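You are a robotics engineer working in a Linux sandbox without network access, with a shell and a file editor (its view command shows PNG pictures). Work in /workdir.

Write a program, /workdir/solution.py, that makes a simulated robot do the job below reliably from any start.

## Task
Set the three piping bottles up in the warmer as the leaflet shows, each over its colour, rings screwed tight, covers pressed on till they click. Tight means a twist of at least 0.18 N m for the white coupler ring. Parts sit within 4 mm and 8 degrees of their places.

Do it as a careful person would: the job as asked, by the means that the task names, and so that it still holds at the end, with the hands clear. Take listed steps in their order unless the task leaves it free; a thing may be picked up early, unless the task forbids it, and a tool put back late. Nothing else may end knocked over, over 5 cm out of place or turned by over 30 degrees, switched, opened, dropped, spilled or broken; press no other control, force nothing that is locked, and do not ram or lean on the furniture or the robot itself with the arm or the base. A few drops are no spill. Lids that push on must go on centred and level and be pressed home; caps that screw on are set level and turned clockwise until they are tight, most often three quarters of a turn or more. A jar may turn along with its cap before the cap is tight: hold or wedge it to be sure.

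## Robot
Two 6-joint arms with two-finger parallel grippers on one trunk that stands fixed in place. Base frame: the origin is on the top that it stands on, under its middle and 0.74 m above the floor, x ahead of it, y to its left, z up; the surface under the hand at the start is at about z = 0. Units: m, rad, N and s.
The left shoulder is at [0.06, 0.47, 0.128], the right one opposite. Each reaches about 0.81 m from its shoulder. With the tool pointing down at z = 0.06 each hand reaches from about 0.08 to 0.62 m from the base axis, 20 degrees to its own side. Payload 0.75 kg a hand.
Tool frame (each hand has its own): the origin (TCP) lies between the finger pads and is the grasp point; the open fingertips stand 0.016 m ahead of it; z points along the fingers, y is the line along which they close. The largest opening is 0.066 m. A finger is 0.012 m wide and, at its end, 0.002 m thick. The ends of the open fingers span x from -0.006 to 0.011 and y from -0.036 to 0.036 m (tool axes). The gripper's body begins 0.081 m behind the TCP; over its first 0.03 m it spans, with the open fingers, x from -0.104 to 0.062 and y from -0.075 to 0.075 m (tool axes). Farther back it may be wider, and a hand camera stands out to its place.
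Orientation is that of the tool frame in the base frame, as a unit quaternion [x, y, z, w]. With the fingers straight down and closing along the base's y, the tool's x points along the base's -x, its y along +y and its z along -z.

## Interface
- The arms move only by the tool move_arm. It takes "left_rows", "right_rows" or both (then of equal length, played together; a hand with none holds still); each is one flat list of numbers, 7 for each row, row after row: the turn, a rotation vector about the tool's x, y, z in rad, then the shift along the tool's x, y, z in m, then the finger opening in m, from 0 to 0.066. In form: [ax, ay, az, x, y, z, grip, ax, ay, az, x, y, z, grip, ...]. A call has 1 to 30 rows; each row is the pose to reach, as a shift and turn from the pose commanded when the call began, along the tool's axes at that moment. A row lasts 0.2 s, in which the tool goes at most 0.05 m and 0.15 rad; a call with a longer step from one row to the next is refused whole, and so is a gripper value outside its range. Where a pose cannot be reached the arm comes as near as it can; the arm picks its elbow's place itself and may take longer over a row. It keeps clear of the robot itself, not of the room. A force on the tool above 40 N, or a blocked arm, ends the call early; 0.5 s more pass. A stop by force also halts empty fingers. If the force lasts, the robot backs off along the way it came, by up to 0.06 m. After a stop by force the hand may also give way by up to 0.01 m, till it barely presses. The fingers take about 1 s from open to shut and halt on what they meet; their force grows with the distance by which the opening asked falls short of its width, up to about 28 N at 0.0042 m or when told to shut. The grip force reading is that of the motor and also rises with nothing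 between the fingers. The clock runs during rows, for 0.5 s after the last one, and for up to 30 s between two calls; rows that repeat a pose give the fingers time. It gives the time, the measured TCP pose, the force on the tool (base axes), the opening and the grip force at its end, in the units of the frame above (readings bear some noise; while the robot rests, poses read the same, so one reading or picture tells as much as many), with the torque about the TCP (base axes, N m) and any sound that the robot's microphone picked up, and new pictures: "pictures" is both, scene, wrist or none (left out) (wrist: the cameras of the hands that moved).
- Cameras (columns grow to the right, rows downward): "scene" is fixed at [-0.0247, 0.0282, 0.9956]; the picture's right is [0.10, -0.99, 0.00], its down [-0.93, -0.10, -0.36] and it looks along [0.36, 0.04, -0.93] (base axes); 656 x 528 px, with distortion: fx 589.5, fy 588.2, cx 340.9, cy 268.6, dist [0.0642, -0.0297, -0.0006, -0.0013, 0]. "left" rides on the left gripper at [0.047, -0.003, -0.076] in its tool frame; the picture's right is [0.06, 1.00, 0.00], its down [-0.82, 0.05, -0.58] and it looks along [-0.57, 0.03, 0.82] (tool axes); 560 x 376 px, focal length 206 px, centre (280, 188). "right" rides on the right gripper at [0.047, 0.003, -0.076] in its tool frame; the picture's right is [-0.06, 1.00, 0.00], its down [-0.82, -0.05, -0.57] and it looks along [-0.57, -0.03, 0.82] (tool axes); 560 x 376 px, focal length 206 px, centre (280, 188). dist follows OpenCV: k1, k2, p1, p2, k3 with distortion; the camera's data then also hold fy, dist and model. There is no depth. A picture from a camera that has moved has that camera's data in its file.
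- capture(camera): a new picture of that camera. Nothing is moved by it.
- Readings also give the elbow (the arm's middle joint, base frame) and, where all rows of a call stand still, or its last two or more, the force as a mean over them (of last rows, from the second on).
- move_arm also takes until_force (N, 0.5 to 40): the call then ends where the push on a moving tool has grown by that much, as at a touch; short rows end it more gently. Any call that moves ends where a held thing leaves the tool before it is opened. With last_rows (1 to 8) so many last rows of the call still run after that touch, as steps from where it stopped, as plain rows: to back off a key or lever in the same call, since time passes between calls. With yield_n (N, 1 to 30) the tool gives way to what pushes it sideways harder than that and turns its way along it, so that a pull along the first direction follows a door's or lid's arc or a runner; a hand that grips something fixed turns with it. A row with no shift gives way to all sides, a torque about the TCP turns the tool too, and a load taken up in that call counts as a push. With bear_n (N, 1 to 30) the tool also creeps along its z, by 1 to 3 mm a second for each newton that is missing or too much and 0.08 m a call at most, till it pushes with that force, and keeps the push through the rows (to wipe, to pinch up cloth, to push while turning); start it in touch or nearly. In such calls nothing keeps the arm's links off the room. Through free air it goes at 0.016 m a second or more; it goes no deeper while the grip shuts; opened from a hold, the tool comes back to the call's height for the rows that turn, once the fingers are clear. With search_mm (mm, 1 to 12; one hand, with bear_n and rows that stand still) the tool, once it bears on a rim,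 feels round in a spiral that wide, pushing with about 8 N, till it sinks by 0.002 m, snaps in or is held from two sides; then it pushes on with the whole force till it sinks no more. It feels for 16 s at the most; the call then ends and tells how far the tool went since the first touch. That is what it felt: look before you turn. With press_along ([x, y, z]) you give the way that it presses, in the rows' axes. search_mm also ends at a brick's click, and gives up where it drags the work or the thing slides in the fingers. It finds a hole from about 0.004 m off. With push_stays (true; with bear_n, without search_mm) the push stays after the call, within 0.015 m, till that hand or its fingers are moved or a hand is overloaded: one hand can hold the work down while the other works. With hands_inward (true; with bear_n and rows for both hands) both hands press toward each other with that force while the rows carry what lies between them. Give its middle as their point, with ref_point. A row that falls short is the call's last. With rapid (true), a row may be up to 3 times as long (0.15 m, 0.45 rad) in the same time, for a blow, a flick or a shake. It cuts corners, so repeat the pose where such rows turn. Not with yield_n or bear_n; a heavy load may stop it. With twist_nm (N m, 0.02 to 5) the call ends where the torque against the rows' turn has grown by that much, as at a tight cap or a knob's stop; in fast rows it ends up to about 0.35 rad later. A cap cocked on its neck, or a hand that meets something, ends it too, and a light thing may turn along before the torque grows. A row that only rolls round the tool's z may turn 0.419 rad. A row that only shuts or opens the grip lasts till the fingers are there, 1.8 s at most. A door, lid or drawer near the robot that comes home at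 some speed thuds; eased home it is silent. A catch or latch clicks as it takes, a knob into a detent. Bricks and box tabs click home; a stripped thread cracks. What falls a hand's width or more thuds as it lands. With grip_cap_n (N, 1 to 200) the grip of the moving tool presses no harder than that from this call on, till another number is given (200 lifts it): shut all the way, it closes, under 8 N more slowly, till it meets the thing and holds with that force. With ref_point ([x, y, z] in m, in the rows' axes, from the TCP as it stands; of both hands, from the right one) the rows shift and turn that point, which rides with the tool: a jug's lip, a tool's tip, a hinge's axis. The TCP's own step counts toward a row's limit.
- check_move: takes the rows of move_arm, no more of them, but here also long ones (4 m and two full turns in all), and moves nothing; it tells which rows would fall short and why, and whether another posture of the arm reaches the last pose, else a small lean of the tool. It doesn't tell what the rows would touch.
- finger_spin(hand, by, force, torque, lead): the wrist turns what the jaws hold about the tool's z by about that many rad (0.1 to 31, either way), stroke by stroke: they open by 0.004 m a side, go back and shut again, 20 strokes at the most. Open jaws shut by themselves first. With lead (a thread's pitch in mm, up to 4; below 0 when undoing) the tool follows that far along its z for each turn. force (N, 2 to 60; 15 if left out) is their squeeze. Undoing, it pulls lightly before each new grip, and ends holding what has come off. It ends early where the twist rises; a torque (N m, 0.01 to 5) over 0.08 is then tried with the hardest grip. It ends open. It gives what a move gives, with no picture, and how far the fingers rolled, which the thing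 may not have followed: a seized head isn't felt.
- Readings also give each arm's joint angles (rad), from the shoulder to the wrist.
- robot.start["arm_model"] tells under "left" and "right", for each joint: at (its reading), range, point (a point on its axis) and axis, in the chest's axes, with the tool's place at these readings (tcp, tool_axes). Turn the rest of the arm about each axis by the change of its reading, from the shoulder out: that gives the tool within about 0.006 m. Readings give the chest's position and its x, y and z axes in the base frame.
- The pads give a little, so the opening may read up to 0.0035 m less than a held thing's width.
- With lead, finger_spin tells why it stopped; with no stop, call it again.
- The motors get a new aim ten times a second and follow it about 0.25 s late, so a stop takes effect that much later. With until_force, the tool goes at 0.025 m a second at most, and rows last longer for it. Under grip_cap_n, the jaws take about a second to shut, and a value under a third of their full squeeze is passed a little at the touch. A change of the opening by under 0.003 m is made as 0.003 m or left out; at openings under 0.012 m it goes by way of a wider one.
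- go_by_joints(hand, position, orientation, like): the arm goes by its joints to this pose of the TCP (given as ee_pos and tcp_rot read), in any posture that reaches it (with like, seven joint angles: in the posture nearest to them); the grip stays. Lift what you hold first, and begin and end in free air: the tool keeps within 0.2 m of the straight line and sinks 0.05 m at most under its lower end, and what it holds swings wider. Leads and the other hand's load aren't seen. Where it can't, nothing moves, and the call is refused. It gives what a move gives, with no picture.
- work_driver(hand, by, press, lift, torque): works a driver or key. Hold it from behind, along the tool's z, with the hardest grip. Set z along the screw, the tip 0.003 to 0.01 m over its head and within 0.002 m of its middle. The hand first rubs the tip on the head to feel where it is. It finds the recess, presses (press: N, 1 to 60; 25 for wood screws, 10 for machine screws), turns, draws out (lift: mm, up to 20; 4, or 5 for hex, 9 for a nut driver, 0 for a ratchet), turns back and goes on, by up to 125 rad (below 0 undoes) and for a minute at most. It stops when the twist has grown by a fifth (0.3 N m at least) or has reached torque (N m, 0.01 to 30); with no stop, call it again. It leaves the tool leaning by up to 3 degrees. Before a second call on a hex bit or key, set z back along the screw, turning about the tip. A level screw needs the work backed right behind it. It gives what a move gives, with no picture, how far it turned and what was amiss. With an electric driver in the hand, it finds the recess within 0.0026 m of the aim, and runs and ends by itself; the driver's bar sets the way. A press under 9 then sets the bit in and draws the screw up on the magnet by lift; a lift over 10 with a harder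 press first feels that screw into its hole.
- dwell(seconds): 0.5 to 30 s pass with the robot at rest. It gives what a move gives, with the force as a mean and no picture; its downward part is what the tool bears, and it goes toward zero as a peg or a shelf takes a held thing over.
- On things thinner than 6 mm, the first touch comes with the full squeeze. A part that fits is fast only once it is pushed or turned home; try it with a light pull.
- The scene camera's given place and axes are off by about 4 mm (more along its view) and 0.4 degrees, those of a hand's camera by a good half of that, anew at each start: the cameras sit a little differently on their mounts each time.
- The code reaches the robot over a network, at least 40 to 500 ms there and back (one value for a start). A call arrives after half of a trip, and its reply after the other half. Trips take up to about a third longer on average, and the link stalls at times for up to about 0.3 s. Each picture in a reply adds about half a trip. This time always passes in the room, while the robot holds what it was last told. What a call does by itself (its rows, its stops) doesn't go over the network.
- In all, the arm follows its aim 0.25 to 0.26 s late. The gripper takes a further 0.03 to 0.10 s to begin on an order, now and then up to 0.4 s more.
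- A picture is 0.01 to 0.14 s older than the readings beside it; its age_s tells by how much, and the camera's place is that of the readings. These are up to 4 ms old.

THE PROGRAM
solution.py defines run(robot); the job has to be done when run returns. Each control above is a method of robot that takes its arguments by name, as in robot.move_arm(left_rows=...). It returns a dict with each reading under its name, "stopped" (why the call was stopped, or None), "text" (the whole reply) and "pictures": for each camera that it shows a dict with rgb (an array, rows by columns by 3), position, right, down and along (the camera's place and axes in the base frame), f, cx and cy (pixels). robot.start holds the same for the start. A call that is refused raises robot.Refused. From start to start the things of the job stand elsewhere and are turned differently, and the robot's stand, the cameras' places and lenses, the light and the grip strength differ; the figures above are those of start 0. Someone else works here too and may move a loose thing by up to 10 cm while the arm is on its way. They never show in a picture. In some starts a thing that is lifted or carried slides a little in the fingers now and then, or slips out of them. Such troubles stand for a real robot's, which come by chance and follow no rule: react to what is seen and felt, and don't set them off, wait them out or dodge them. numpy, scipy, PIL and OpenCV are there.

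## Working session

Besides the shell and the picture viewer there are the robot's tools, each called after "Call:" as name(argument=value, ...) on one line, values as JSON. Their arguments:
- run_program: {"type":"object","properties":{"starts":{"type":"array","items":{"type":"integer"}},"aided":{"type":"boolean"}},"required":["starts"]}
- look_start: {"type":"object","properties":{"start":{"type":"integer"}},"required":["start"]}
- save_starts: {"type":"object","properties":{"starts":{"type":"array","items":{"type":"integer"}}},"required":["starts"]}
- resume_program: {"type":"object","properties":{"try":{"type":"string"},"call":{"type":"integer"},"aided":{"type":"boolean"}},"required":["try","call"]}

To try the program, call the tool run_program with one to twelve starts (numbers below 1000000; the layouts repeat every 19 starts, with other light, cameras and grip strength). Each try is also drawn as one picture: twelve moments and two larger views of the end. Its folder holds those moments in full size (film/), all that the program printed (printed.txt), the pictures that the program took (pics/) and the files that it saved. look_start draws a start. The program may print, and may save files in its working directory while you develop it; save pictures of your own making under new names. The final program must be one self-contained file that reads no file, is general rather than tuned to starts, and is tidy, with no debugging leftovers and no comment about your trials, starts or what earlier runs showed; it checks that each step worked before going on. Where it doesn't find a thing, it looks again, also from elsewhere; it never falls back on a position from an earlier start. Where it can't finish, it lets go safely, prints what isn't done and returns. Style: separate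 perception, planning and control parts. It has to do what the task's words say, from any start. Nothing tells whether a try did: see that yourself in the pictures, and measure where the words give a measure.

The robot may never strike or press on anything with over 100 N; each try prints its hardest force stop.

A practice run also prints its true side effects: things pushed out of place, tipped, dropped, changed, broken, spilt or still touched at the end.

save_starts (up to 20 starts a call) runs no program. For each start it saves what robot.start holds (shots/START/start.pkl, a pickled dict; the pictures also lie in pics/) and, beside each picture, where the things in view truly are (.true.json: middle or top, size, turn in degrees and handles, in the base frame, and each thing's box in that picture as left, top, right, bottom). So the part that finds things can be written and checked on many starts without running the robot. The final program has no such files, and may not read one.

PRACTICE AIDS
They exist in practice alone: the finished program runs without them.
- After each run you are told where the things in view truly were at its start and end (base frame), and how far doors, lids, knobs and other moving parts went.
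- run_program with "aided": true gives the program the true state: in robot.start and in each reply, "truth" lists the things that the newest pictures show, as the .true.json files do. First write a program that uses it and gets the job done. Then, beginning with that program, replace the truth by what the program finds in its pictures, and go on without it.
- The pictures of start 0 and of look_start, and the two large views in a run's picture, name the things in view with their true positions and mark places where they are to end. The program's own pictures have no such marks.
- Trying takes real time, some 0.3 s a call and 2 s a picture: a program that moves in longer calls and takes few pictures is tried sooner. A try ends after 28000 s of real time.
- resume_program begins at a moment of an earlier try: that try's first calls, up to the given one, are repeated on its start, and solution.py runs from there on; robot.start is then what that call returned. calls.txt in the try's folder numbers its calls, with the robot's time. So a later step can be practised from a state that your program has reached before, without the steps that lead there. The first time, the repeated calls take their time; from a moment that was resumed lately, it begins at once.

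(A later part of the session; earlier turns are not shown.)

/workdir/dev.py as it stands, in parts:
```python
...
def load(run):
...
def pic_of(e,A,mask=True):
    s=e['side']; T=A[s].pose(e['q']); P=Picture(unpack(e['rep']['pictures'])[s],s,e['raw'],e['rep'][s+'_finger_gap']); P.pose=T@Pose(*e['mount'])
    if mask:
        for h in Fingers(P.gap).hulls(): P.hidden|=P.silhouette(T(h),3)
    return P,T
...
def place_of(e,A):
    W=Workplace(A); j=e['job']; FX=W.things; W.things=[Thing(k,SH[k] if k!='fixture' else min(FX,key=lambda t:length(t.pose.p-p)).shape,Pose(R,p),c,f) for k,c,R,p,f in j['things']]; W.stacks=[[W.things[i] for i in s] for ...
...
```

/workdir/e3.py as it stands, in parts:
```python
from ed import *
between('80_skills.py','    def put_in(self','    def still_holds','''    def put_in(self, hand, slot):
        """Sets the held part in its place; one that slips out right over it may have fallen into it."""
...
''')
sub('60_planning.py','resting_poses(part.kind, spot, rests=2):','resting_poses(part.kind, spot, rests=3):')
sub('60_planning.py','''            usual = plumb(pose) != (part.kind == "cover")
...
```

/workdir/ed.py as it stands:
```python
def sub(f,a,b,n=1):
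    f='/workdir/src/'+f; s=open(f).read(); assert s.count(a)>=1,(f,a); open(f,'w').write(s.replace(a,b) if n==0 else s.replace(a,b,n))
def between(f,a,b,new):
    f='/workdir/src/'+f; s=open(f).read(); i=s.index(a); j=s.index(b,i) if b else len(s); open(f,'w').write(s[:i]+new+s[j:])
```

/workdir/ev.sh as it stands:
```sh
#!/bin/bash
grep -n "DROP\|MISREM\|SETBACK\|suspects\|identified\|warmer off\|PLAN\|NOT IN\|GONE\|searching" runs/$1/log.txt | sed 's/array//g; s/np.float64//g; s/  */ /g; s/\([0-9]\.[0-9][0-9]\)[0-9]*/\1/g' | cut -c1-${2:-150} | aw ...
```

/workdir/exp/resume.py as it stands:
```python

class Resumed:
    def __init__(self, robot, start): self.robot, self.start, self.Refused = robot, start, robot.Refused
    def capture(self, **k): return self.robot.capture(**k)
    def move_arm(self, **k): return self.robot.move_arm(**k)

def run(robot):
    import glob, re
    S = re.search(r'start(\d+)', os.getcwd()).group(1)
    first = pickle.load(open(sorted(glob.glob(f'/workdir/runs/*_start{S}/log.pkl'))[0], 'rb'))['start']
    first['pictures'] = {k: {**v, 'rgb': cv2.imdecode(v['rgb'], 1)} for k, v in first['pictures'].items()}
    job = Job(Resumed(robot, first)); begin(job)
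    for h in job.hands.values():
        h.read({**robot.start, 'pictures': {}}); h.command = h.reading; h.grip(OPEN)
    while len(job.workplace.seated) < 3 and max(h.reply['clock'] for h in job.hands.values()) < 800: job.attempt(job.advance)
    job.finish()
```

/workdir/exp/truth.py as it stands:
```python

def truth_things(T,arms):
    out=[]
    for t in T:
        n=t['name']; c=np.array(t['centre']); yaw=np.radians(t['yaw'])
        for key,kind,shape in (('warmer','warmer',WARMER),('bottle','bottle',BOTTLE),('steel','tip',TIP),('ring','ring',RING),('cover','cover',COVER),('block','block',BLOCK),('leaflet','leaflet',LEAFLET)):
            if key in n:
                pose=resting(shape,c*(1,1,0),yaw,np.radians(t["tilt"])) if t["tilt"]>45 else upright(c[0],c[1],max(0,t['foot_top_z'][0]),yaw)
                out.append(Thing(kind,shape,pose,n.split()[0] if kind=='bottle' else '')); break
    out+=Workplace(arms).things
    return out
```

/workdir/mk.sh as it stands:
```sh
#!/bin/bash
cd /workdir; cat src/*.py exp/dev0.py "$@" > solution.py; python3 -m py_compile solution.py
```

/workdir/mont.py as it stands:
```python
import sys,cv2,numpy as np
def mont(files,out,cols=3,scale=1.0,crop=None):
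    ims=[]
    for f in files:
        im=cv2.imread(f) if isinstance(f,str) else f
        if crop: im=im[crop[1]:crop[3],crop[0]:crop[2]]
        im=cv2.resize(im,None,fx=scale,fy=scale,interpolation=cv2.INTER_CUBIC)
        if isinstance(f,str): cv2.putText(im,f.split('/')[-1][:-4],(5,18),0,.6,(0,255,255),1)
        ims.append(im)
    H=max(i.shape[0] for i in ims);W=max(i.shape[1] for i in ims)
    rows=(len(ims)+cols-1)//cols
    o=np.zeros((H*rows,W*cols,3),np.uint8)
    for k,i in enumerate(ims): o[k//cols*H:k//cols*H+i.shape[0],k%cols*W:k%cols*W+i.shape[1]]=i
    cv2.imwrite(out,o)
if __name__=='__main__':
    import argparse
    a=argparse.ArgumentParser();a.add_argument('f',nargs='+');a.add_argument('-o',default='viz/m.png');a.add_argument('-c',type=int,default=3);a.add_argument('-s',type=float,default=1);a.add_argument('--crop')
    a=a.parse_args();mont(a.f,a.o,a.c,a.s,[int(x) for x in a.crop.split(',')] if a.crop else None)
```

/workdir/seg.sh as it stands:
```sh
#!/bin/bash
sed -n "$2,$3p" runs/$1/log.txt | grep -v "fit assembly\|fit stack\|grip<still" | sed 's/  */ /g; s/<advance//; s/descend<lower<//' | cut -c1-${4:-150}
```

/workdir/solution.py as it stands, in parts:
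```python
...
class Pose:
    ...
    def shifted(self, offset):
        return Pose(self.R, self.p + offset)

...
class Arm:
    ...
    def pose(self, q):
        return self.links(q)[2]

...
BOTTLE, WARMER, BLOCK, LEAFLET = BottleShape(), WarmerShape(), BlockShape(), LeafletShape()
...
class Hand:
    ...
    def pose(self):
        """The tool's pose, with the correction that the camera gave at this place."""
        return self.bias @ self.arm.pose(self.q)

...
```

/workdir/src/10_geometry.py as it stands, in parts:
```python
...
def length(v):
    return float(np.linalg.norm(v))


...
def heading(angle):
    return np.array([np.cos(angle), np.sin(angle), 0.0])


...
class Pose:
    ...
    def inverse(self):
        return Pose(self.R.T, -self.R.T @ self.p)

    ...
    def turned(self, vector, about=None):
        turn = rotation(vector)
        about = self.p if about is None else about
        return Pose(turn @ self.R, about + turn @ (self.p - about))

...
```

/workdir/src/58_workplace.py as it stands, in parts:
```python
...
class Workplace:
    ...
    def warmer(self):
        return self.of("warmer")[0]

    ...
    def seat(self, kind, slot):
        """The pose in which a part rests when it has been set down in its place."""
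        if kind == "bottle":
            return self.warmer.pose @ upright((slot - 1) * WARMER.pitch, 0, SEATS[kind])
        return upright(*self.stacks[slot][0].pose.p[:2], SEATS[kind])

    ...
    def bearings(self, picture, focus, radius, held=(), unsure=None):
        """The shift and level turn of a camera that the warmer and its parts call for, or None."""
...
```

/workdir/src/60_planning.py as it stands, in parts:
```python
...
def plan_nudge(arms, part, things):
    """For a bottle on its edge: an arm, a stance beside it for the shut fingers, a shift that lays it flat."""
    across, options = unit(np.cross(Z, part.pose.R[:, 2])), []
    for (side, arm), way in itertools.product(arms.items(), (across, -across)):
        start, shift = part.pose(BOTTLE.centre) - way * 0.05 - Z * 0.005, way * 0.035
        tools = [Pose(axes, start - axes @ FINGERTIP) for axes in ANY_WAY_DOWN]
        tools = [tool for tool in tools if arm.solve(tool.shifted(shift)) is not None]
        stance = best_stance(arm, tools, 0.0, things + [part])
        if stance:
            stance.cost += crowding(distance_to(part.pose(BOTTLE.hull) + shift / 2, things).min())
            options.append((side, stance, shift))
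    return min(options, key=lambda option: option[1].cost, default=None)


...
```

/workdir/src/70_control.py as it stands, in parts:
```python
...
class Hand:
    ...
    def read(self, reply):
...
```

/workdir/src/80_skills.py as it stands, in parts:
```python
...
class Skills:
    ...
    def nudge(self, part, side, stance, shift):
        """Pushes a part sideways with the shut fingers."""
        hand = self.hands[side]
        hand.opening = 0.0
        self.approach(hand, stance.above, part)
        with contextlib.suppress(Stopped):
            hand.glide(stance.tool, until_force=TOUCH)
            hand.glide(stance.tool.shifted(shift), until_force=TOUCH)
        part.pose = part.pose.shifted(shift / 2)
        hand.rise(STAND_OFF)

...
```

```bash
cd /workdir && ./ev.sh 027_start136; grep -n "nudge" runs/027_start136/log.txt | cut -c1-190
```

```text
51: suspects bottle (([321., 315., 0.]), 1.18) (([324., 360., 0.]), 0.22)
55: identified ('orange bottle', ([326.2, 336.3, 26.4]), (90.19)) 0.79
56:PLAN nudge orange bottle [326.2 336.3 26.4] left [33.4 10.6 -0. ]
64: identified ('orange bottle', ([340.2, 338.8, 26.1]), (91.28)) 0.79
65:PLAN nudge orange bottle [340.2 338.8 26.1] left [33.7 9.3 -0. ]
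73: identified ('orange bottle', ([352.8, 342.3, 26. ]), (91.22)) 0.79
74:PLAN nudge orange bottle [352.8 342.3 26. ] left [33.8 9.3 -0. ]
82: identified ('orange bottle', ([366.5, 346.7, 25.9]), (91.14)) 0.78
83:PLAN nudge orange bottle [366.5 346.7 25.9] left [33.8 9. -0. ]
91: identified ('orange bottle', ([377.3, 353.1, 26.4]), (90.61)) 0.78
92:PLAN nudge orange bottle [377.3 353.1 26.4] left [33.8 9.3 -0. ]
100: identified ('orange bottle', ([390.4, 352.9, 25.3]), (91.11)) 0.79
101:PLAN nudge orange bottle [390.4 352.9 25.3] left [33.8 9. -0. ]
109: identified ('orange bottle', ([401. , 356.1, 25.7]), (90.68)) 0.79
110:PLAN nudge orange bottle [401. 356.1 25.7] left [33.9 8.6 -0. ]
118: identified ('orange bottle', ([413.6, 359. , 25.6]), (91.07)) 0.8
119:PLAN nudge orange bottle [413.6 359. 25.6] left [33.7 9.3 -0. ]
127: identified ('orange bottle', ([424.5, 366.9, 26.9]), (90.26)) 0.78
128:PLAN nudge orange bottle [424.5 366.9 26.9] left [33.8 9.2 -0. ]
136: identified ('orange bottle', ([436.9, 367.5, 25.7]), (91.09)) 0.79
137:PLAN nudge orange bottle [436.9 367.5 25.7] left [33.8 9.1 -0. ]
145: identified ('orange bottle', ([449.4, 370.9, 25.9]), (91.14)) 0.79
146:PLAN nudge orange bottle [449.4 370.9 25.9] left [33.8 9. -0. ]
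154: identified ('orange bottle', ([459.8, 374. , 25.9]), (90.63)) 0.81
155:PLAN nudge orange bottle [459.8 374. 25.9] left [33.9 8.7 -0. ]
163: identified ('orange bottle', ([474.4, 375.6, 25.9]), (90.97)) 0.8
164:PLAN nudge orange bottle [474.4 375.6 25.9] left [33.9 8.5 -0. ]
172: identified ('orange bottle', ([488.2, 379.9, 25.3]), (90.93)) 0.79
173:PLAN nudge orange bottle [488.2 379.9 25.3] left [34. 8.4 -0. ]
181: identified ('orange bottle', ([499.7, 383.4, 27.3]), (90.20)) 0.8
182:PLAN nudge orange bottle [499.7 383.4 27.3] left [33.7 9.4 -0. ]
190: identified ('orange bottle', ([511.5, 387.4, 24.8]), (90.98)) 0.79
191:PLAN nudge orange bottle [511.5 387.4 24.8] left [34. 8.4 -0. ]
199: identified ('orange bottle', ([524.3, 389.5, 25.4]), (89.82)) 0.76
200:PLAN nudge orange bottle [524.3 389.5 25.4] left [-33.7 -9.5 0. ]
208: identified ('orange bottle', ([480.4, 378.8, 19.8]), (89.77)) 0.8
209:PLAN green bottle [337. -38.9 45. ] left slot 1 cost 0.3 lean 11
252:PLAN purple bottle [477.8 88.9 46.6] left slot 2 cost 0.3 lean 12
294:PLAN orange bottle [480.4 378.8 19.8] left slot None cost 2.7 lean 35
317:PLAN orange bottle [288. -9. 46.] left slot 0 cost 0.1 lean -0
56:PLAN nudge orange bottle [326.2 336.3  26.4] left [33.4 10.6 -0. ]
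57:39 go<approach<nudge l t=276 [281.8 306.   94. ] F [-0.2, 0.5, 0.8] Tz 0.05 gap 0.0   | bottle [332 333  26] y-162.0 t90
58:40 glide<nudge<free l t=279 [282.2 310.   38.4] F [-0.2, 0.0, 3.6] Tz -0.05 gap 0.0   
59:41 glide<nudge<free l t=282 [313.6 320.4  37.9] F [-3.6, 1.1, 1.2] Tz -0.01 gap 0.0   
60:42 glide<rise<nudge l t=283 [313.3 323.   94.1] F [0.1, -0.3, -3.6] Tz 0.02 gap 0.0   
65:PLAN nudge orange bottle [340.2 338.8  26.1] left [33.7  9.3 -0. ]
66:46 go<approach<nudge l t=300 [294.2 312.1  92.6] F [3.8, -2.5, 0.0] Tz 0.0 gap 0.0   | bottle [345 337  26] y-165.0 t90
67:47 glide<nudge<free l t=303 [296.7 312.8  40.8] F [0.0, -1.1, 2.4] Tz -0.02 gap 0.0   
68:48 glide<nudge<free l t=305 [327.8 324.   39. ] F [-4.8, 1.5, 0.1] Tz 0.02 gap 0.0   
69:49 glide<rise<nudge l t=307 [327.2 324.7  92.5] F [1.4, -0.8, -3.6] Tz 0.04 gap 0.0   
74:PLAN nudge orange bottle [352.8 342.3  26. ] left [33.8  9.3 -0. ]
75:53 go<approach<nudge l t=323 [307.6 316.7  93.7] F [4.7, -2.9, -1.0] Tz -0.02 gap 0.0   | bottle [358 341  26] y-165.0 t90
76:54 glide<nudge<free l t=326 [308.8 317.1  40.6] F [0.4, 0.1, 2.1] Tz 0.01 gap 0.0   
77:55 glide<nudge<free l t=329 [342.4 326.5  39.4] F [-4.3, 1.2, 0.5] Tz 0.05 gap 0.0   
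78:56 glide<rise<nudge l t=330 [342.7 327.   94.2] F [-0.1, -0.9, -2.6] Tz -0.06 gap 0.0   
83:PLAN nudge orange bottle [366.5 346.7  25.9] left [33.8  9.  -0. ]
84:60 go<approach<nudge l t=347 [323.6 321.8  94. ] F [1.1, 0.3, 2.2] Tz -0.05 gap 0.0   | bottle [372 345  26] y-165.0 t90
85:61 glide<nudge<free l t=350 [320.3 321.6  38.4] F [1.2, 0.2, 2.2] Tz -0.01 gap 0.0   
86:62 glide<nudge<free l t=353 [353.3 330.5  39.4] F [-4.6, 1.8, 0.4] Tz 0.0 gap 0.0   
87:63 glide<rise<nudge l t=354 [353.7 332.3  94.7] F [0.4, -0.2, -3.3] Tz 0.02 gap 0.0   
92:PLAN nudge orange bottle [377.3 353.1  26.4] left [33.8  9.3 -0. ]
93:67 go<approach<nudge l t=370 [331.3 325.9  93.2] F [2.6, -1.4, -1.6] Tz -0.02 gap 0.0   | bottle [383 349  26] y-165.0 t90
94:68 glide<nudge<free l t=374 [332.8 327.6  41.9] F [0.4, -0.2, 2.6] Tz 0.0 gap 0.0   
95:69 glide<nudge<free l t=376 [364.7 335.4  38.7] F [-4.0, 1.6, -0.4] Tz 0.01 gap 0.0   
96:70 glide<rise<nudge l t=378 [365.3 336.6  92.3] F [1.1, -0.1, -3.4] Tz 0.0 gap 0.0   
101:PLAN nudge orange bottle [390.4 352.9  25.3] left [33.8  9.  -0. ]
102:74 go<approach<nudge l t=394 [342.7 327.8  92.5] F [0.5, -0.1, 2.6] Tz -0.02 gap 0.0   | bottle [396 351  26] y-165.0 t90
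103:75 glide<nudge<free l t=398 [346.7 328.1  40.8] F [0.3, -0.8, 2.1] Tz -0.01 gap 0.0   
104:76 glide<nudge<free l t=400 [378.3 336.2  39.3] F [-4.4, 1.0, -0.5] Tz 0.01 gap 0.0   
105:77 glide<rise<nudge l t=402 [380.1 336.9  93.6] F [0.1, -1.0, -2.9] Tz -0.02 gap 0.0   
110:PLAN nudge orange bottle [401.  356.1  25.7] left [33.9  8.6 -0. ]
111:81 go<approach<nudge l t=418 [356.8 332.1  88.9] F [0.3, 0.8, 2.6] Tz -0.05 gap 0.0   | bottle [408 354  26] y-165.0 t90
112:82 glide<nudge<free l t=422 [351.8 330.2  40.6] F [0.1, -1.0, 2.2] Tz 0.05 gap 0.0   
113:83 glide<nudge<free l t=424 [389.2 339.   39.2] F [-4.6, 1.2, 0.6] Tz 0.07 gap 0.0   
114:84 glide<rise<nudge l t=426 [389.5 338.8  93.7] F [0.7, -0.4, -4.1] Tz 0.01 gap 0.0   
119:PLAN nudge orange bottle [413.6 359.   25.6] left [33.7  9.3 -0. ]
120:88 go<approach<nudge l t=443 [370.2 334.9  93.1] F [-1.2, -1.3, 1.7] Tz -0.03 gap 0.0   | bottle [419 357  26] y-164.0 t90
121:89 glide<nudge<free l t=446 [368.2 333.9  38.7] F [1.3, -0.3, 1.4] Tz 0.02 gap 0.0   
122:90 glide<nudge<free l t=448 [400.7 343.7  38.6] F [-4.2, 1.5, 0.2] Tz -0.02 gap 0.0   
123:91 glide<rise<nudge l t=450 [399.7 342.9  92.1] F [1.2, -0.7, -3.7] Tz 0.05 gap 0.0   
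128:PLAN nudge orange bottle [424.5 366.9  26.9] left [33.8  9.2 -0. ]
129:95 go<approach<nudge l t=467 [381.6 342.6  92.2] F [0.0, -0.6, 2.8] Tz -0.03 gap 0.0   | bottle [431 361  26] y-165.0 t90
130:96 glide<nudge<free l t=470 [379.2 340.3  41.9] F [-0.3, 1.2, 2.9] Tz -0.04 gap 0.0   
131:97 glide<nudge<free l t=473 [411.9 349.8  40.9] F [-4.3, 0.3, 0.5] Tz -0.01 gap 0.0   
132:98 glide<rise<nudge l t=474 [412.5 352.6  94.6] F [1.1, -0.2, -4.1] Tz 0.07 gap 0.0   
137:PLAN nudge orange bottle [436.9 367.5  25.7] left [33.8  9.1 -0. ]
138:102 go<approach<nudge l t=490 [390.8 342.8  90.7] F [0.2, 0.4, 2.1] Tz -0.01 gap 0.0   | bottle [442 365  26] y-165.0 t90
139:103 glide<nudge<free l t=493 [393.8 344.   40.9] F [1.4, -0.2, 2.6] Tz 0.02 gap 0.0   
140:104 glide<nudge<free l t=496 [424.5 350.8  37.8] F [-5.7, 1.7, 1.2] Tz 0.03 gap 0.0   
141:105 glide<rise<nudge l t=497 [424.9 350.7  92.3] F [0.7, -0.1, -2.8] Tz 0.02 gap 0.0   
146:PLAN nudge orange bottle [449.4 370.9  25.9] left [33.8  9.  -0. ]
147:109 go<approach<nudge l t=513 [405.1 343.8  89.5] F [-0.4, -0.3, 2.2] Tz -0.01 gap 0.0   | bottle [455 368  26] y-165.0 t90
148:110 glide<nudge<free l t=516 [406.  346.   41.1] F [0.4, -0.4, 2.3] Tz -0.01 gap 0.0   
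149:111 glide<nudge<free l t=518 [436.1 354.9  39.7] F [-5.6, 1.9, 0.9] Tz 0.01 gap 0.0   
150:112 glide<rise<nudge l t=520 [436.1 356.6  94.6] F [0.5, -0.4, -3.2] Tz 0.02 gap 0.0   
155:PLAN nudge orange bottle [459.8 374.   25.9] left [33.9  8.7 -0. ]
156:116 go<approach<nudge l t=537 [414.7 352.8  95.4] F [-0.1, -0.3, 1.7] Tz -0.08 gap 0.0   | bottle [466 371  26] y-165.0 t90
157:117 glide<nudge<free l t=540 [415.1 349.1  38.2] F [0.5, -0.6, 2.9] Tz 0.02 gap 0.0   
158:118 glide<nudge<free l t=542 [448.1 356.7  37.7] F [-5.2, 0.3, 0.3] Tz 0.01 gap 0.0   
159:119 glide<rise<nudge l t=544 [450.3 356.7  93.1] F [1.2, -0.2, -2.9] Tz -0.02 gap 0.0   
164:PLAN nudge orange bottle [474.4 375.6  25.9] left [33.9  8.5 -0. ]
165:123 go<approach<nudge l t=561 [429.7 354.   93.3] F [1.0, -1.4, 1.8] Tz 0.0 gap 0.0   | bottle [479 373  26] y-165.0 t90
166:124 glide<nudge<free l t=564 [430.  351.9  39.6] F [1.1, -0.1, 2.5] Tz 0.01 gap 0.0   
167:125 glide<nudge<free l t=567 [463.8 360.4  39.3] F [-5.6, 0.6, -0.3] Tz -0.01 gap 0.0   
168:126 glide<rise<nudge l t=568 [463.5 361.1  92.4] F [0.3, 0.0, -3.8] Tz -0.01 gap 0.0   
173:PLAN nudge orange bottle [488.2 379.9  25.3] left [34.   8.4 -0. ]
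174:130 go<approach<nudge l t=587 [442.6 355.9  92. ] F [1.0, -0.6, 1.5] Tz 0.01 gap 0.0   | bottle [493 378  26] y-165.0 t90
175:131 glide<nudge<free l t=590 [444.  356.7  39.3] F [0.3, -0.5, 2.3] Tz 0.0 gap 0.0   
176:132 glide<nudge<free l t=592 [475.2 363.5  38. ] F [-4.4, 0.7, 0.9] Tz -0.01 gap 0.0   
177:133 glide<rise<nudge l t=594 [474.6 364.1  92.3] F [1.6, -0.1, -3.3] Tz 0.06 gap 0.0   
182:PLAN nudge orange bottle [499.7 383.4  27.3] left [33.7  9.4 -0. ]
183:137 go<approach<nudge l t=612 [455.5 358.8  96.1] F [0.8, -0.7, 2.5] Tz 0.0 gap 0.0   | bottle [505 381  26] y-165.0 t90
184:138 glide<nudge<free l t=616 [452.4 356.7  40.3] F [0.9, -1.1, 2.5] Tz 0.02 gap 0.0   
185:139 glide<nudge<free l t=618 [487.7 367.6  39.5] F [-6.6, 1.0, 0.3] Tz 0.02 gap 0.0   
186:140 glide<rise<nudge l t=620 [489.  368.3  93.6] F [0.5, -0.4, -3.3] Tz 0.0 gap 0.0   
191:PLAN nudge orange bottle [511.5 387.4  24.8] left [34.   8.4 -0. ]
192:144 go<approach<nudge l t=637 [466.9 363.5  92.8] F [5.2, -1.9, -1.6] Tz -0.04 gap 0.0   | bottle [517 386  26] y-165.0 t90
193:145 glide<nudge<free l t=641 [467.2 363.8  38.8] F [0.3, 0.7, 2.9] Tz -0.01 gap 0.0   
194:146 glide<nudge<free l t=643 [499.1 371.8  37. ] F [-5.9, 0.1, 0.4] Tz 0.0 gap 0.0   
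195:147 glide<rise<nudge l t=645 [497.8 372.1  89. ] F [0.5, 0.0, -3.8] Tz 0.01 gap 0.0   
200:PLAN nudge orange bottle [524.3 389.5  25.4] left [-33.7  -9.5   0. ]
201:151 go<approach<nudge l t=663 [567.7 394.9  93.3] F [0.7, 0.2, 2.7] Tz 0.03 gap 0.0   | bottle [530 388  26] y-165.0 t90
202:152 glide<nudge<free l t=666 [565.5 393.1  36.7] F [0.7, -0.6, 1.4] Tz 0.02 gap 0.0   
203:153 glide<nudge<free l t=669 [532.  384.4  37.1] F [7.8, -1.6, -1.3] Tz 0.08 gap 0.0   
204:154 glide<rise<nudge l t=670 [530.3 382.2  89.7] F [0.7, -0.1, -3.3] Tz -0.03 gap 0.0   
```

```bash
cd /workdir && python3 - <<'EOF'
from ed import *
sub('60_planning.py','start, shift = part.pose(BOTTLE.centre) - way * 0.05 - Z * 0.005, way * 0.035','start, shift = part.pose(BOTTLE.centre) - way * 0.035 + Z * 0.016, way * 0.045')
sub('60_planning.py','a stance beside it for the shut fingers, a shift that lays it flat."""','a stance for the shut fingers, a shift over its ridge that lays it flat."""')
sub('80_skills.py','part.pose = part.pose.shifted(shift / 2)','part.pose = part.pose.shifted(shift * 0.4)')
EOF
./mk.sh exp/resume.py; sed -i 's/< 800/< 520/' solution.py
```

```text
(no output)
```

Call:
resume_program(try="025_start136", call=42, aided=true)

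```text
start 136: the program ran to its end; ended at 411 s after 111 calls; force stops 0; side effects: none; picture: runs/028_start136/film.png
truly, at the start (base frame, m): melt warmer middle [0.262, 0.115, 0.023], turned 162.0 degrees; orange piping bottle middle [0.358, 0.26, 0.046], turned 154.0 degrees; steel piping tip middle [0.288, -0.315, 0.021], turned -35.0 degrees; green piping bottle middle [0.342, -0.04, 0.046], turned -38.0 degrees; steel piping tip middle [0.516, -0.148, 0.021], turned -45.0 degrees; purple piping bottle middle [0.485, 0.087, 0.046], turned 91.0 degrees; steel piping tip middle [0.403, -0.081, 0.021], turned -6.0 degrees; white coupler ring middle [0.295, -0.246, 0.008], turned -116.0 degrees; black tip cover middle [0.222, -0.152, 0.01], turned -112.0 degrees; white coupler ring middle [0.219, -0.056, 0.008], turned -157.0 degrees; black tip cover middle [0.443, -0.01, 0.01], turned 172.0 degrees; white coupler ring middle [0.076, -0.079, 0.008], turned 68.0 degrees; black tip cover middle [0.32, -0.178, 0.01], turned 32.0 degrees; nozzle block middle [0.41, -0.21, 0.007], turned -90.0 degrees; leaflet middle [0.646, 0.14, 0.133], turned -98.0 degrees
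truly, at the end (base frame, m): melt warmer middle [0.262, 0.115, 0.023], turned 162.0 degrees; orange piping bottle middle [0.334, 0.092, 0.06], turned 162.0 degrees; steel piping tip middle [0.288, -0.315, 0.021], turned -35.0 degrees; green piping bottle middle [0.261, 0.115, 0.06], turned -18.0 degrees; steel piping tip middle [0.516, -0.148, 0.021], turned -45.0 degrees; purple piping bottle middle [0.19, 0.138, 0.06], turned -17.0 degrees; steel piping tip middle [0.403, -0.081, 0.021], turned -6.0 degrees; white coupler ring middle [0.295, -0.246, 0.008], turned -116.0 degrees; black tip cover middle [0.222, -0.152, 0.01], turned -112.0 degrees; white coupler ring middle [0.219, -0.056, 0.008], turned -157.0 degrees; black tip cover middle [0.443, -0.01, 0.01], turned 172.0 degrees; white coupler ring middle [0.076, -0.079, 0.008], turned 68.0 degrees; black tip cover middle [0.32, -0.178, 0.01], turned 32.0 degrees
Not done: the tip at the orange place is not set; the ring at the orange place is not set; the cover at the orange place is not set; the tip at the green place is not set; the ring at the green place is not set; the cover at the green place is not set; the tip at the purple place is not set; the ring at the purple place is not set; the cover at the purple place is not set
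```

Call:
resume_program(try="025_start134", call=42, aided=true)

```text
start 134: the program ran to its end; ended at 495 s after 111 calls; force stops 0; side effects: none; picture: runs/029_start134/film.png
truly, at the start (base frame, m): melt warmer middle [0.339, 0.139, 0.023], turned -137.0 degrees; orange piping bottle middle [0.287, 0.364, 0.046], turned 109.0 degrees; steel piping tip middle [0.328, -0.078, 0.021], turned 69.0 degrees; green piping bottle middle [0.527, 0.315, 0.046], turned 63.0 degrees; steel piping tip middle [0.184, 0.03, 0.021], turned 151.0 degrees; purple piping bottle middle [0.135, 0.161, 0.046], turned 125.0 degrees; steel piping tip middle [0.478, -0.235, 0.021], turned 107.0 degrees; white coupler ring middle [0.242, -0.043, 0.008], turned -56.0 degrees; black tip cover middle [0.147, -0.064, 0.01], turned -48.0 degrees; white coupler ring middle [0.282, -0.179, 0.008], turned 64.0 degrees; black tip cover middle [0.467, -0.157, 0.01], turned 162.0 degrees; white coupler ring middle [0.408, -0.344, 0.008], turned 168.0 degrees; black tip cover middle [0.275, -0.25, 0.01], turned -142.0 degrees; nozzle block middle [0.41, -0.16, 0.007], turned -90.0 degrees; leaflet middle [0.626, -0.006, 0.133], turned -93.0 degrees
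truly, at the end (base frame, m): melt warmer middle [0.339, 0.139, 0.023], turned -137.0 degrees; orange piping bottle middle [0.394, 0.189, 0.06], turned 43.0 degrees; steel piping tip middle [0.328, -0.078, 0.021], turned 69.0 degrees; green piping bottle middle [0.339, 0.138, 0.06], turned -47.0 degrees; steel piping tip middle [0.184, 0.03, 0.021], turned 151.0 degrees; purple piping bottle middle [0.284, 0.087, 0.06], turned -47.0 degrees; steel piping tip middle [0.478, -0.235, 0.021], turned 107.0 degrees; white coupler ring middle [0.242, -0.043, 0.008], turned -56.0 degrees; black tip cover middle [0.147, -0.064, 0.01], turned -48.0 degrees; white coupler ring middle [0.282, -0.179, 0.008], turned 64.0 degrees; black tip cover middle [0.467, -0.157, 0.01], turned 162.0 degrees; white coupler ring middle [0.408, -0.344, 0.008], turned 168.0 degrees; black tip cover middle [0.275, -0.25, 0.01], turned -142.0 degrees
Not done: the tip at the orange place is not set; the ring at the orange place is not set; the cover at the orange place is not set; the tip at the green place is not set; the ring at the green place is not set; the cover at the green place is not set; the tip at the purple place is not set; the ring at the purple place is not set; the cover at the purple place is not set
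```

```bash
cd /workdir && ls runs | tail -2; for r in $(ls runs | tail -2); do ./ev.sh $r | head -12; done
```

```text
028_start136
029_start134
51: suspects bottle (([322., 319., 0.]), 1.22) (([342., 291., 0.]), 0.22)
55: identified ('orange bottle', ([326.3, 336.4, 26.6]), (90.31)) 0.78
56:PLAN nudge orange bottle [326.3 336.4 26.6] left [42.9 13.7 -0. ]
64: identified ('orange bottle', ([347.1, 341.8, 20.6]), (90.63)) 0.78
65:PLAN purple bottle [479.5 89.8 46.3] left slot 2 cost 0.3 lean 12
113:PLAN green bottle [338. -38.8 44.2] left slot 1 cost 0.3 lean 11
160:PLAN orange bottle [347.1 341.8 20.6] left slot None cost 2.6 lean -36
185:PLAN orange bottle [288. -9. 46.] left slot 0 cost 0.1 lean -0
51: suspects bottle (([148., 112., 0.]), 1.37)
55: identified ('purple bottle', ([141.8, 105.1, 28.4]), (90.08)) 0.82
56:PLAN nudge purple bottle [141.8 105.1 28.4] left [-44.4 7. -0. ]
64: identified ('purple bottle', ([113.5, 109.7, 21.5]), (89.15)) 0.85
65:PLAN orange bottle [288.5 370.3 44.4] left slot 0 cost 0.1 lean -0
111:PLAN green bottle [529.3 318.5 46.4] left slot 1 cost 0.2 lean -0
158:PLAN purple bottle [113.5 109.7 21.5] left slot None cost 3.1 lean 26
181:PLAN purple bottle [ 204. -114. 20.] right slot 2 cost 1.8 lean 45
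```

```bash
cd /workdir && rm -rf old/src_029 && cp -r src old/src_029; for s in 133 131 132; do echo == $s; ./ev.sh 025_start$s 140 | grep -v "PLAN.*slot [012] cost 0" | head -32; done
```

```text
== 133
102:DROP green bottle
104:SETBACK the left arm was stopped: FUMBLED: the held thing left the tool
115: suspects bottle (([311., 321., 0.]), 1.76)
119: identified ('green bottle', ([315.6, 328.8, 45.1]), (0.11)) 0.75
274:DROP tip
276:SETBACK the left arm was stopped: FUMBLED: the held thing left the tool
290: suspects tip (([345., 99., 0.]), 1.81) (([487., 205., 46.]), 0.61) (([377., 2., 46.]), 0.5) (([379., 40., 46.]), 0.45) (([ 777., -514.,
294: identified ('tip', ([351. , 95.7, 7.8]), (106.63)) 0.6
295:PLAN drag tip [351. 95.7 7.8] left [-40. 0. 0.]
318: identified ('tip', ([316. , 92.9, 7.1]), (106.46)) 0.66
367:PLAN tip [316. 92.9 7.1] left slot None cost 3.3 lean 19
392:PLAN tip [246. 75. 8.5] left slot 1 cost 2.0 lean 42
456:DROP ring
458:SETBACK the left arm was stopped: FUMBLED: the held thing left the tool
472: suspects ring (([ 445., -660., 0.]), 0.41) (([ 227., -660., 0.]), 0.39) (([ 364., -659., 0.]), 0.39) (([ 319., -660., 0.]), 0.37) (([ 1
476: identified None 0.48
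485:SETBACK a ring was not found
487:MISREMEMBER [ 6.3 45.2 0. ] -0.05
497: suspects ring (([111., -1., 0.]), 1.18) (([473., 176., 46.]), 0.48) (([459., 93., 46.]), 0.42) (([431., -45., 0.]), 0.37) (([429., 27.,
501: identified ('ring', ([112.8, 1. , 6.6]), (179.77)) 0.79
502:PLAN drag ring [112.8 1. 6.6] right [34.6 20. 0. ]
505:SETBACK the warmer has left its place
516: warmer off by 45.69 0.06
614: NOT IN PLACE
805:PLAN ring [112.8 1. 6.6] left slot None cost 4.1 lean -35
828:PLAN ring [225. 75. 18.5] left slot 1 cost 1.4 lean -35
925: NOT IN PLACE
1074:SETBACK the warmer is not to be seen where it was
1084: warmer off by 0.11 0.00
1085:PLAN cover [ 267.8 -196.1 9.7] right slot 1 cost 1.3 lean -35
1102:DROP cover
1104:SETBACK the right arm was stopped: FUMBLED: the held thing left the tool
== 131
137:MISREMEMBER [ -6.5 -46. 0. ] 0.05
140:SETBACK the warmer has left its place
148: warmer off by 46.84 0.05
165:DROP orange bottle
167:SETBACK the left arm was stopped: FUMBLED: the held thing left the tool
181: suspects bottle (([189., 361., 0.]), 1.53)
185: identified ('orange bottle', ([184.3, 365.3, 47. ]), (0.21)) 0.84
186:PLAN orange bottle [184.3 365.3 47. ] left slot 0 cost 1.1 lean -24
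207:SETBACK the fingers did not get around the orange bottle
209:PLAN orange bottle [184.2 364.8 45.3] left slot 0 cost 1.6 lean -12
268:DROP tip
270:SETBACK the left arm was stopped: FUMBLED: the held thing left the tool
282: suspects tip (([276., 174., 46.]), 0.87) (([654., 495., 0.]), 0.5) (([292., 233., 46.]), 0.49) (([221., 246., 46.]), 0.41) (([ 837., -1
286: identified None 0.48
295:SETBACK a tip was not found
305: suspects tip (([ 92., -21., 0.]), 1.42) (([365., 220., 46.]), 0.75) (([432., 207., 46.]), 0.61) (([209., 180., 46.]), 0.53) (([354., 15
309: identified ('tip', ([ 90.4, -19.5, 8.3]), (106.11)) 0.64
310:PLAN drag tip [ 90.4 -19.5 8.3] left [ 38.6 -10.4 0. ]
318: identified ('tip', ([ 91.4, -18.9, 7.8]), (106.41)) 0.54
367:PLAN tip [ 234.8 -272.7 20.6] right slot None cost 0.9 lean -0
370: searching; score was 0.49
443:PLAN tip [ 91.4 -18.9 7.8] left slot None cost 2.8 lean -9
445: searching; score was 0.44
446:SETBACK the tip is no longer where it was
458: suspects tip (([ 92., -20., 0.]), 1.97) (([348., 153., 46.]), 0.71) (([207., 181., 46.]), 0.54) (([366., 219., 46.]), 0.42) (([ 837., -
462: identified ('tip', ([ 90.9, -21. , 8.8]), (106.10)) 0.63
463:PLAN drag tip [ 90.9 -21. 8.8] left [ 38.6 -10.4 0. ]
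471: identified ('tip', ([ 90.6, -19.7, 7.9]), (106.40)) 0.57
472:PLAN tip [ 90.6 -19.7 7.9] left slot None cost 3.3 lean -29
499:PLAN tip [267. -9. 8.5] left slot 2 cost 1.8 lean 42
659: NOT IN PLACE
677:DROP ring
== 132
158:DROP purple bottle
160:SETBACK the left arm was stopped: FUMBLED: the held thing left the tool
171: suspects bottle (([298., 376., 0.]), 2.47)
175: identified ('purple bottle', ([297.7, 386.4, 47.1]), (0.46)) 0.82
176:PLAN purple bottle [297.7 386.4 47.1] left slot 2 cost 1.0 lean 12
194:SETBACK the left arm was stopped: stopped in row 5 (left hand): the held thing left the tool; the commanded pose is now the measured one
208: suspects bottle (([228., 415., 0.]), 3.4)
212: identified ('purple bottle', ([219.9, 417.6, 21.8]), (89.74)) 0.62
213:PLAN purple bottle [219.9 417.6 21.8] left slot None cost 2.9 lean -12
226:SETBACK the fingers did not take the purple bottle
234: suspects bottle (([193., 263., 0.]), 2.85) (([222., 237., 0.]), 0.7)
238: identified ('purple bottle', ([188.2, 268.2, 21.5]), (90.12)) 0.8
239:PLAN purple bottle [188.2 268.2 21.5] left slot None cost 2.7 lean 0
263:PLAN purple bottle [204. -30. 20.] right slot 2 cost 1.8 lean 35
424:DROP tip
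426:SETBACK the right arm was stopped: FUMBLED: the held thing left the tool
441: suspects tip (([ 271., -156., 0.]), 2.03) (([358., -56., 46.]), 0.66) (([341., 163., 46.]), 0.64) (([277., 151., 46.]), 0.58) (([ 75., 
445: identified ('tip', ([ 268. , -155.6, 8. ]), (106.54)) 0.74
446:PLAN drag tip [ 268. -155.6 8. ] right [ -0. -40. 0.]
466: identified ('tip', ([ 267.1, -165. , 9.3]), (106.56)) 0.61
467:PLAN tip [ 267.1 -165. 9.3] right slot None cost 3.1 lean 17
490:PLAN tip [204. -30. 8.5] right slot 0 cost 2.0 lean 42
696:MISREMEMBER [-42.7 24.2 0. ] -0.01
699:SETBACK the warmer has left its place
707: warmer off by 49.17 0.01
808:DROP OVER SEAT ring
812:SETBACK the ring has slipped out over its place
884:PLAN cover [ 255.3 -309. 9.5] right slot 0 cost 1.3 lean -35
889:PLAN cover [ 437.9 -412.5 9.4] right slot 2 cost 1.5 lean 25
893:PLAN cover [ 440.2 -412.6 10.1] right slot 0 cost 1.3 lean -35
910:DROP cover
912:SETBACK the right arm was stopped: FUMBLED: the held thing left the tool
```

```bash
cd /workdir && sed -n 1062,1075p runs/025_start133/log.txt | sed 's/  */ /g' | cut -c1-170; echo; ./seg.sh 025_start132 212 234 190
```

```text
 miss [ 0.5 -1.1 -0.3]
488 grip<screw<advance l t=1257 [433.8 107.7 115.8] F [3.7, -3.8, 0.5] Tz -0.03 gap 0.0558 
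489 grip<screw<advance l t=1258 [433.8 107.7 115.8] F [4.5, -4.8, 0.2] Tz -0.04 gap 0.036 
490 turn_about<screw<advance l t=1263 [439.4 103.9 114.7] F [3.2, -3.1, 2.6] Tz -0.02 gap 0.036 stopped in row 19 (left hand): the torque grew by the amount asked; the co
491 turn_about<holds_tight<screw l t=1264 [439.5 103.3 115.3] F [-5.8, 4.5, 0.4] Tz 0.01 gap 0.036 
492 turn_about<holds_tight<screw l t=1265 [439.5 103.3 115.7] F [-6.5, 5.7, 0.4] Tz 0.3 gap 0.036 
493 turn_about<holds_tight<screw l t=1266 [439.5 103.3 114.6] F [0.2, -1.2, 7.4] Tz 0.47 gap 0.036 
494 grip<screw<advance l t=1267 [439.5 103.3 114.6] F [3.2, -1.9, 4.9] Tz -0.08 gap 0.036 
495 grip<screw<advance l t=1269 [439.6 103.2 114.6] F [3.3, -2.2, 1.5] Tz -0.04 gap 0.0558 
496 glide<rise<withdraw l t=1270 [438.5 104.2 140.7] F [-8.4, 6.8, -2.9] Tz 0.0 gap 0.0558 | tip [434 107 119] y99.0 t0
 fit assembly 0.43 n=654 [-0.2 0.2 -0.1] [-0.1 0.3 -0.8]
 fit assembly 0.45 n=645 [-0.2 0.3 -0.2] [-0. 0.6 -1.1]
SETBACK the warmer is not to be seen where it was
497 glide<rise<clear_hands l t=1273 [438.1 103.2 195.1] F [-7.9, 7.4, -4.2] Tz 0.0 gap 0.0558 

 identified ('purple bottle', array([219.9, 417.6, 21.8]), np.float64(89.74713814950134)) 0.62
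PLAN purple bottle [219.9 417.6 21.8] left slot None cost 2.9 lean -12
104 go<approach<take l t=273 [210.7 419.3 86.2] F [3.2, -1.9, 0.2] Tz -0.01 gap 0.0659 | bottle [230 418 26] y71.0 t90
 fit recognised purple bottle 0.51 n=0 [ 0. -0.1 -2.3] [-0. -0.2 -0.9]
 fit purple bottle 0.39 n=164 [ 0.1 0.1 -3.5] [ 0.1 -0. 0.6]
 miss [-12.1 2.7 56.9]
105 descend<close_in<take l t=275 [211.4 420.9 52.1] F [0.6, -0.4, 2.3] Tz 0.0 gap 0.0659 | bottle [230 418 26] y71.0 t90
 fit purple bottle 0.39 n=173 [ 0.8 0.2 -0. ] [-0. -0.4 0.9]
 miss [-4.9 0.7 23.2]
106 descend<close_in<take l t=276 [212.2 420.9 28.3] F [0.2, -0.1, 1.3] Tz 0.01 gap 0.0659 | bottle [230 418 26] y71.0 t90
 fit purple bottle 0.39 n=180 [ 0.9 -0.2 -1.2] [ 0.1 -0.2 0.7]
 miss [0.3 0.2 0.3]
107 grip<pick_up<take l t=277 [212.3 421.4 27.8] F [1.9, 0.4, -0.3] Tz 0.01 gap 0.0659 
108 grip<pick_up<take l t=279 [212.2 420.9 27.8] F [-0.1, 0.2, -0.5] Tz -0.03 gap 0.0502 
SETBACK the fingers did not take the purple bottle
109 glide<rise<clear_hands l t=282 [211.1 421.6 168.9] F [0.7, 0.8, -4.2] Tz 0.0 gap 0.0502 
110 go<look_from<look_around l t=284 [241.6 222.2 288.8] F [-3.6, 1.3, -3.4] Tz 0.02 gap 0.0659 {'heard': 'thud'} 
111 go<look_from<look_around l t=286 [359.8 337.9 288.3] F [-4.6, 2.0, -3.2] Tz -0.01 gap 0.0659 
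112 park<go<look_from l t=289 [162. 730.3 274.8] F [1.2, 4.0, 2.7] Tz -0.02 gap 0.0659 
113 go<look_from<look_around r t=292 [ 242.2 -220. 284.8] F [-1.4, -1.0, -0.9] Tz 0.03 gap 0.0659 
114 go<look_from<look_around r t=294 [ 360.1 -339. 287.1] F [-4.8, -2.1, -3.6] Tz -0.02 gap 0.0659 
115 park<look_around<retrieve r t=297 [ 158.7 -729.2 275.5] F [1.2, -5.3, 2.7] Tz 0.01 gap 0.0659 
 suspects bottle (array([193., 263., 0.]), 2.85) (array([222., 237., 0.]), 0.7)
```

```bash
cd /workdir && python3 - <<'EOF'
import glob,re,numpy as np
S=[]
for f in sorted(glob.glob('runs/02[0-5]*/log.txt')):
    L=open(f).read().split('\n'); last=''
    for i,l in enumerate(L):
        if re.match(r'\d+ ',l): last=l
        m=re.match(r'\s+fit assembly ([\d.]+) n=(\d+) (\[.*?\])',l)
        if m: S.append((float(m[1]),int(m[2]),f[5:-8],i+1,m[3],' '.join(last.split()[:2]),'SETBACK' in L[i+1]+L[min(i+2,len(L)-1)]))
s=np.array([x[0] for x in S]); print(len(s),np.percentile(s,[0.1,0.5,1,2,5,25,50]))
for x in sorted(S)[:40]: print(*x)
EOF
```

```text
4404 [0.47209 0.52015 0.55    0.57    0.61    0.7     0.76   ]
0.43 654 025_start133 1072 [-0.2  0.2 -0.1] 496 glide<rise<withdraw True
0.44 133 021_start92 811 [-0.5  0.4 -0. ] 302 glide<rise<release False
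0.45 365 023_start118 863 [ 0.4 -1.4  0.8] 415 descend<set_again<advance False
0.45 645 025_start133 1073 [-0.2  0.3 -0.2] 496 glide<rise<withdraw True
0.46 355 021_start91 563 [ 0.6  0.9 -0.9] 204 descend<lower<insert False
0.49 498 023_start115 728 [-0.5 -0.1 -1.1] 321 descend<lower<lower False
0.5 196 025_start131 1250 [-0.5 -1.4 -1.9] 578 glide<rise<withdraw False
0.5 265 023_start120 950 [-0.2 -1.   3. ] 400 descend<lower<lower False
0.5 358 025_start131 1041 [ 0.8  2.9 -1.8] 501 go<approach<carry False
0.5 445 021_start91 461 [-0.2  1.5  0. ] 156 descend<lower<insert False
0.5 589 025_start131 1057 [-0.8  0.6  0.7] 504 descend<lower<lower False
0.51 279 021_start91 568 [-0.2  0.5  1.9] 205 descend<lower<insert False
0.51 358 023_start118 853 [-0.1 -0.2 -0. ] 411 glide<rise<withdraw False
0.51 709 025_start133 998 [ 1.  -0.5 -0.9] 451 turn_about<screw<advance False
0.52 321 021_start91 586 [-1.1  0.2 -0.5] 209 descend<lower<insert False
0.52 438 025_start131 1242 [-0.7 -0.1  1.9] 575 descend<lower<lower False
0.52 592 023_start117 312 [-0.4 -3.8  1.9] 139 go<approach<carry False
0.52 598 025_start131 1051 [-0.1  0.1  0.8] 503 descend<lower<lower False
0.52 632 025_start131 1063 [ 0.8  0.3 -0.8] 505 descend<lower<lower False
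0.52 705 025_start133 935 [ 0.8  0.8 -0.3] 409 glide<screw<advance False
0.52 732 025_start133 1007 [-0.2  0.8  0.6] 457 turn_about<screw<advance False
0.52 736 023_start120 1052 [ 1.  -0.7  0.2] 439 turn_about<screw<advance False
0.52 756 023_start120 1043 [-0.4 -0.1 -0.5] 433 glide<screw<advance False
0.53 330 021_start91 558 [ 0.2 -0.4  1. ] 203 descend<lower<insert False
0.53 482 025_start131 1046 [-0.7 -2.2  2.4] 502 descend<lower<lower False
0.53 486 023_start115 723 [ 0.5 -0.   0.6] 320 descend<lower<lower False
0.53 700 025_start133 944 [ 1.1  0.8 -0.7] 415 turn_about<screw<advance False
0.54 195 020_start79 136 [-0.2  0.3  0.2] 55 go<approach<carry False
0.54 214 021_start87 671 [-0.5  2.7 -0.4] 241 descend<lower<insert False
0.54 387 021_start91 451 [ 0.2 -0.5 -0.2] 154 descend<lower<insert False
0.54 496 023_start115 718 [-0.2  0.4 -0.4] 319 descend<lower<lower False
0.54 581 025_start130 1064 [ 0.6  1.1 -1.2] 487 glide<rise<withdraw False
0.54 705 025_start133 989 [-0.4  0.3  1. ] 445 turn_about<screw<advance False
0.54 715 025_start133 669 [0.  0.1 1. ] 300 turn_about<screw<advance False
0.54 716 020_start84 741 [-0.9  1.5 -0.5] 281 descend<lower<insert False
0.54 717 025_start133 953 [-0.6 -0.8  0.3] 421 turn_about<screw<advance False
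0.54 724 021_start83 266 [-0.4  0.9  0.2] 91 descend<lower<insert False
0.54 728 025_start133 624 [-0.5  0.1  0.2] 270 glide<screw<advance False
0.54 728 025_start133 971 [ 0.1  0.3 -0.1] 433 turn_about<screw<advance False
0.54 733 025_start133 651 [ 0.3  0.3 -0.2] 288 turn_about<screw<advance False
```

```bash
cd /workdir && cat > t_ch.py <<'EOF'
from dev import *
rng=np.random.default_rng(0); out=[]
def trace_fit(what,fit,expected,point): out.append((fit.score,fit.count,length((fit.pose@expected.inverse)(point)-point)))
R=[]
for run in ['021_start91','025_start133','023_start118','021_start87']:
    L,A=load(run); E=[e for k,e in L.items() if isinstance(k,int) and any(f[0]=='assembly' for f in e.get('fits',[])) and e['rep']['pictures']]
    for i in rng.choice(len(E),30,replace=False):
        e=E[i]; W=place_of(e,A); P,T=pic_of(e,A); P.pose=Pose(*e['job']['hands'][e['side']][4])@P.pose
        was=W.warmer.pose; now=was.shifted(heading(rng.uniform(0,7))*rng.uniform(.03,.1)).turned(Z*rng.uniform(-.1,.1))
        slot=int(np.argmin([length(W.seat('bottle',k).p[:2]-T.p[:2]) for k in range(3)]))
        for t in [W.warmer,*W.seated]: t.pose=now@was.inverse@t.pose
        focus=W.seat('bottle',slot)(Z*.07); out.clear()
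        W.bearings(P,focus,.004); W.bearings(P,focus,.025); R.append([out[0][0],out[1][0],out[1][2],out[0][1]])
R=np.array(R); print(np.percentile(R[:,0],[50,75,90,95,100]),np.percentile(R[:,1][R[:,2]<.018],[50,75,90,95,100]),(R[:,2]<.018).mean())
EOF
python3 t_ch.py
```

```text
Traceback (most recent call last):
  File "/workdir/t_ch.py", line 13, in <module>
    W.bearings(P,focus,.004); W.bearings(P,focus,.025); R.append([out[0][0],out[1][0],out[1][2],out[0][1]])
                                                                  ~~~^^^
IndexError: list index out of range
```

```bash
cd /workdir && sed -i 's/^def trace_fit(what,fit,expected,point): out/import dev\ndef tf(what,fit,expected,point): out/; s/^R=\[\]/dev.trace_fit=tf; R=[]/' t_ch.py && python3 t_ch.py
```

```text
[0.16 0.21 0.26 0.31 0.56] [0.19 0.25 0.34 0.45 0.69] 0.75
```

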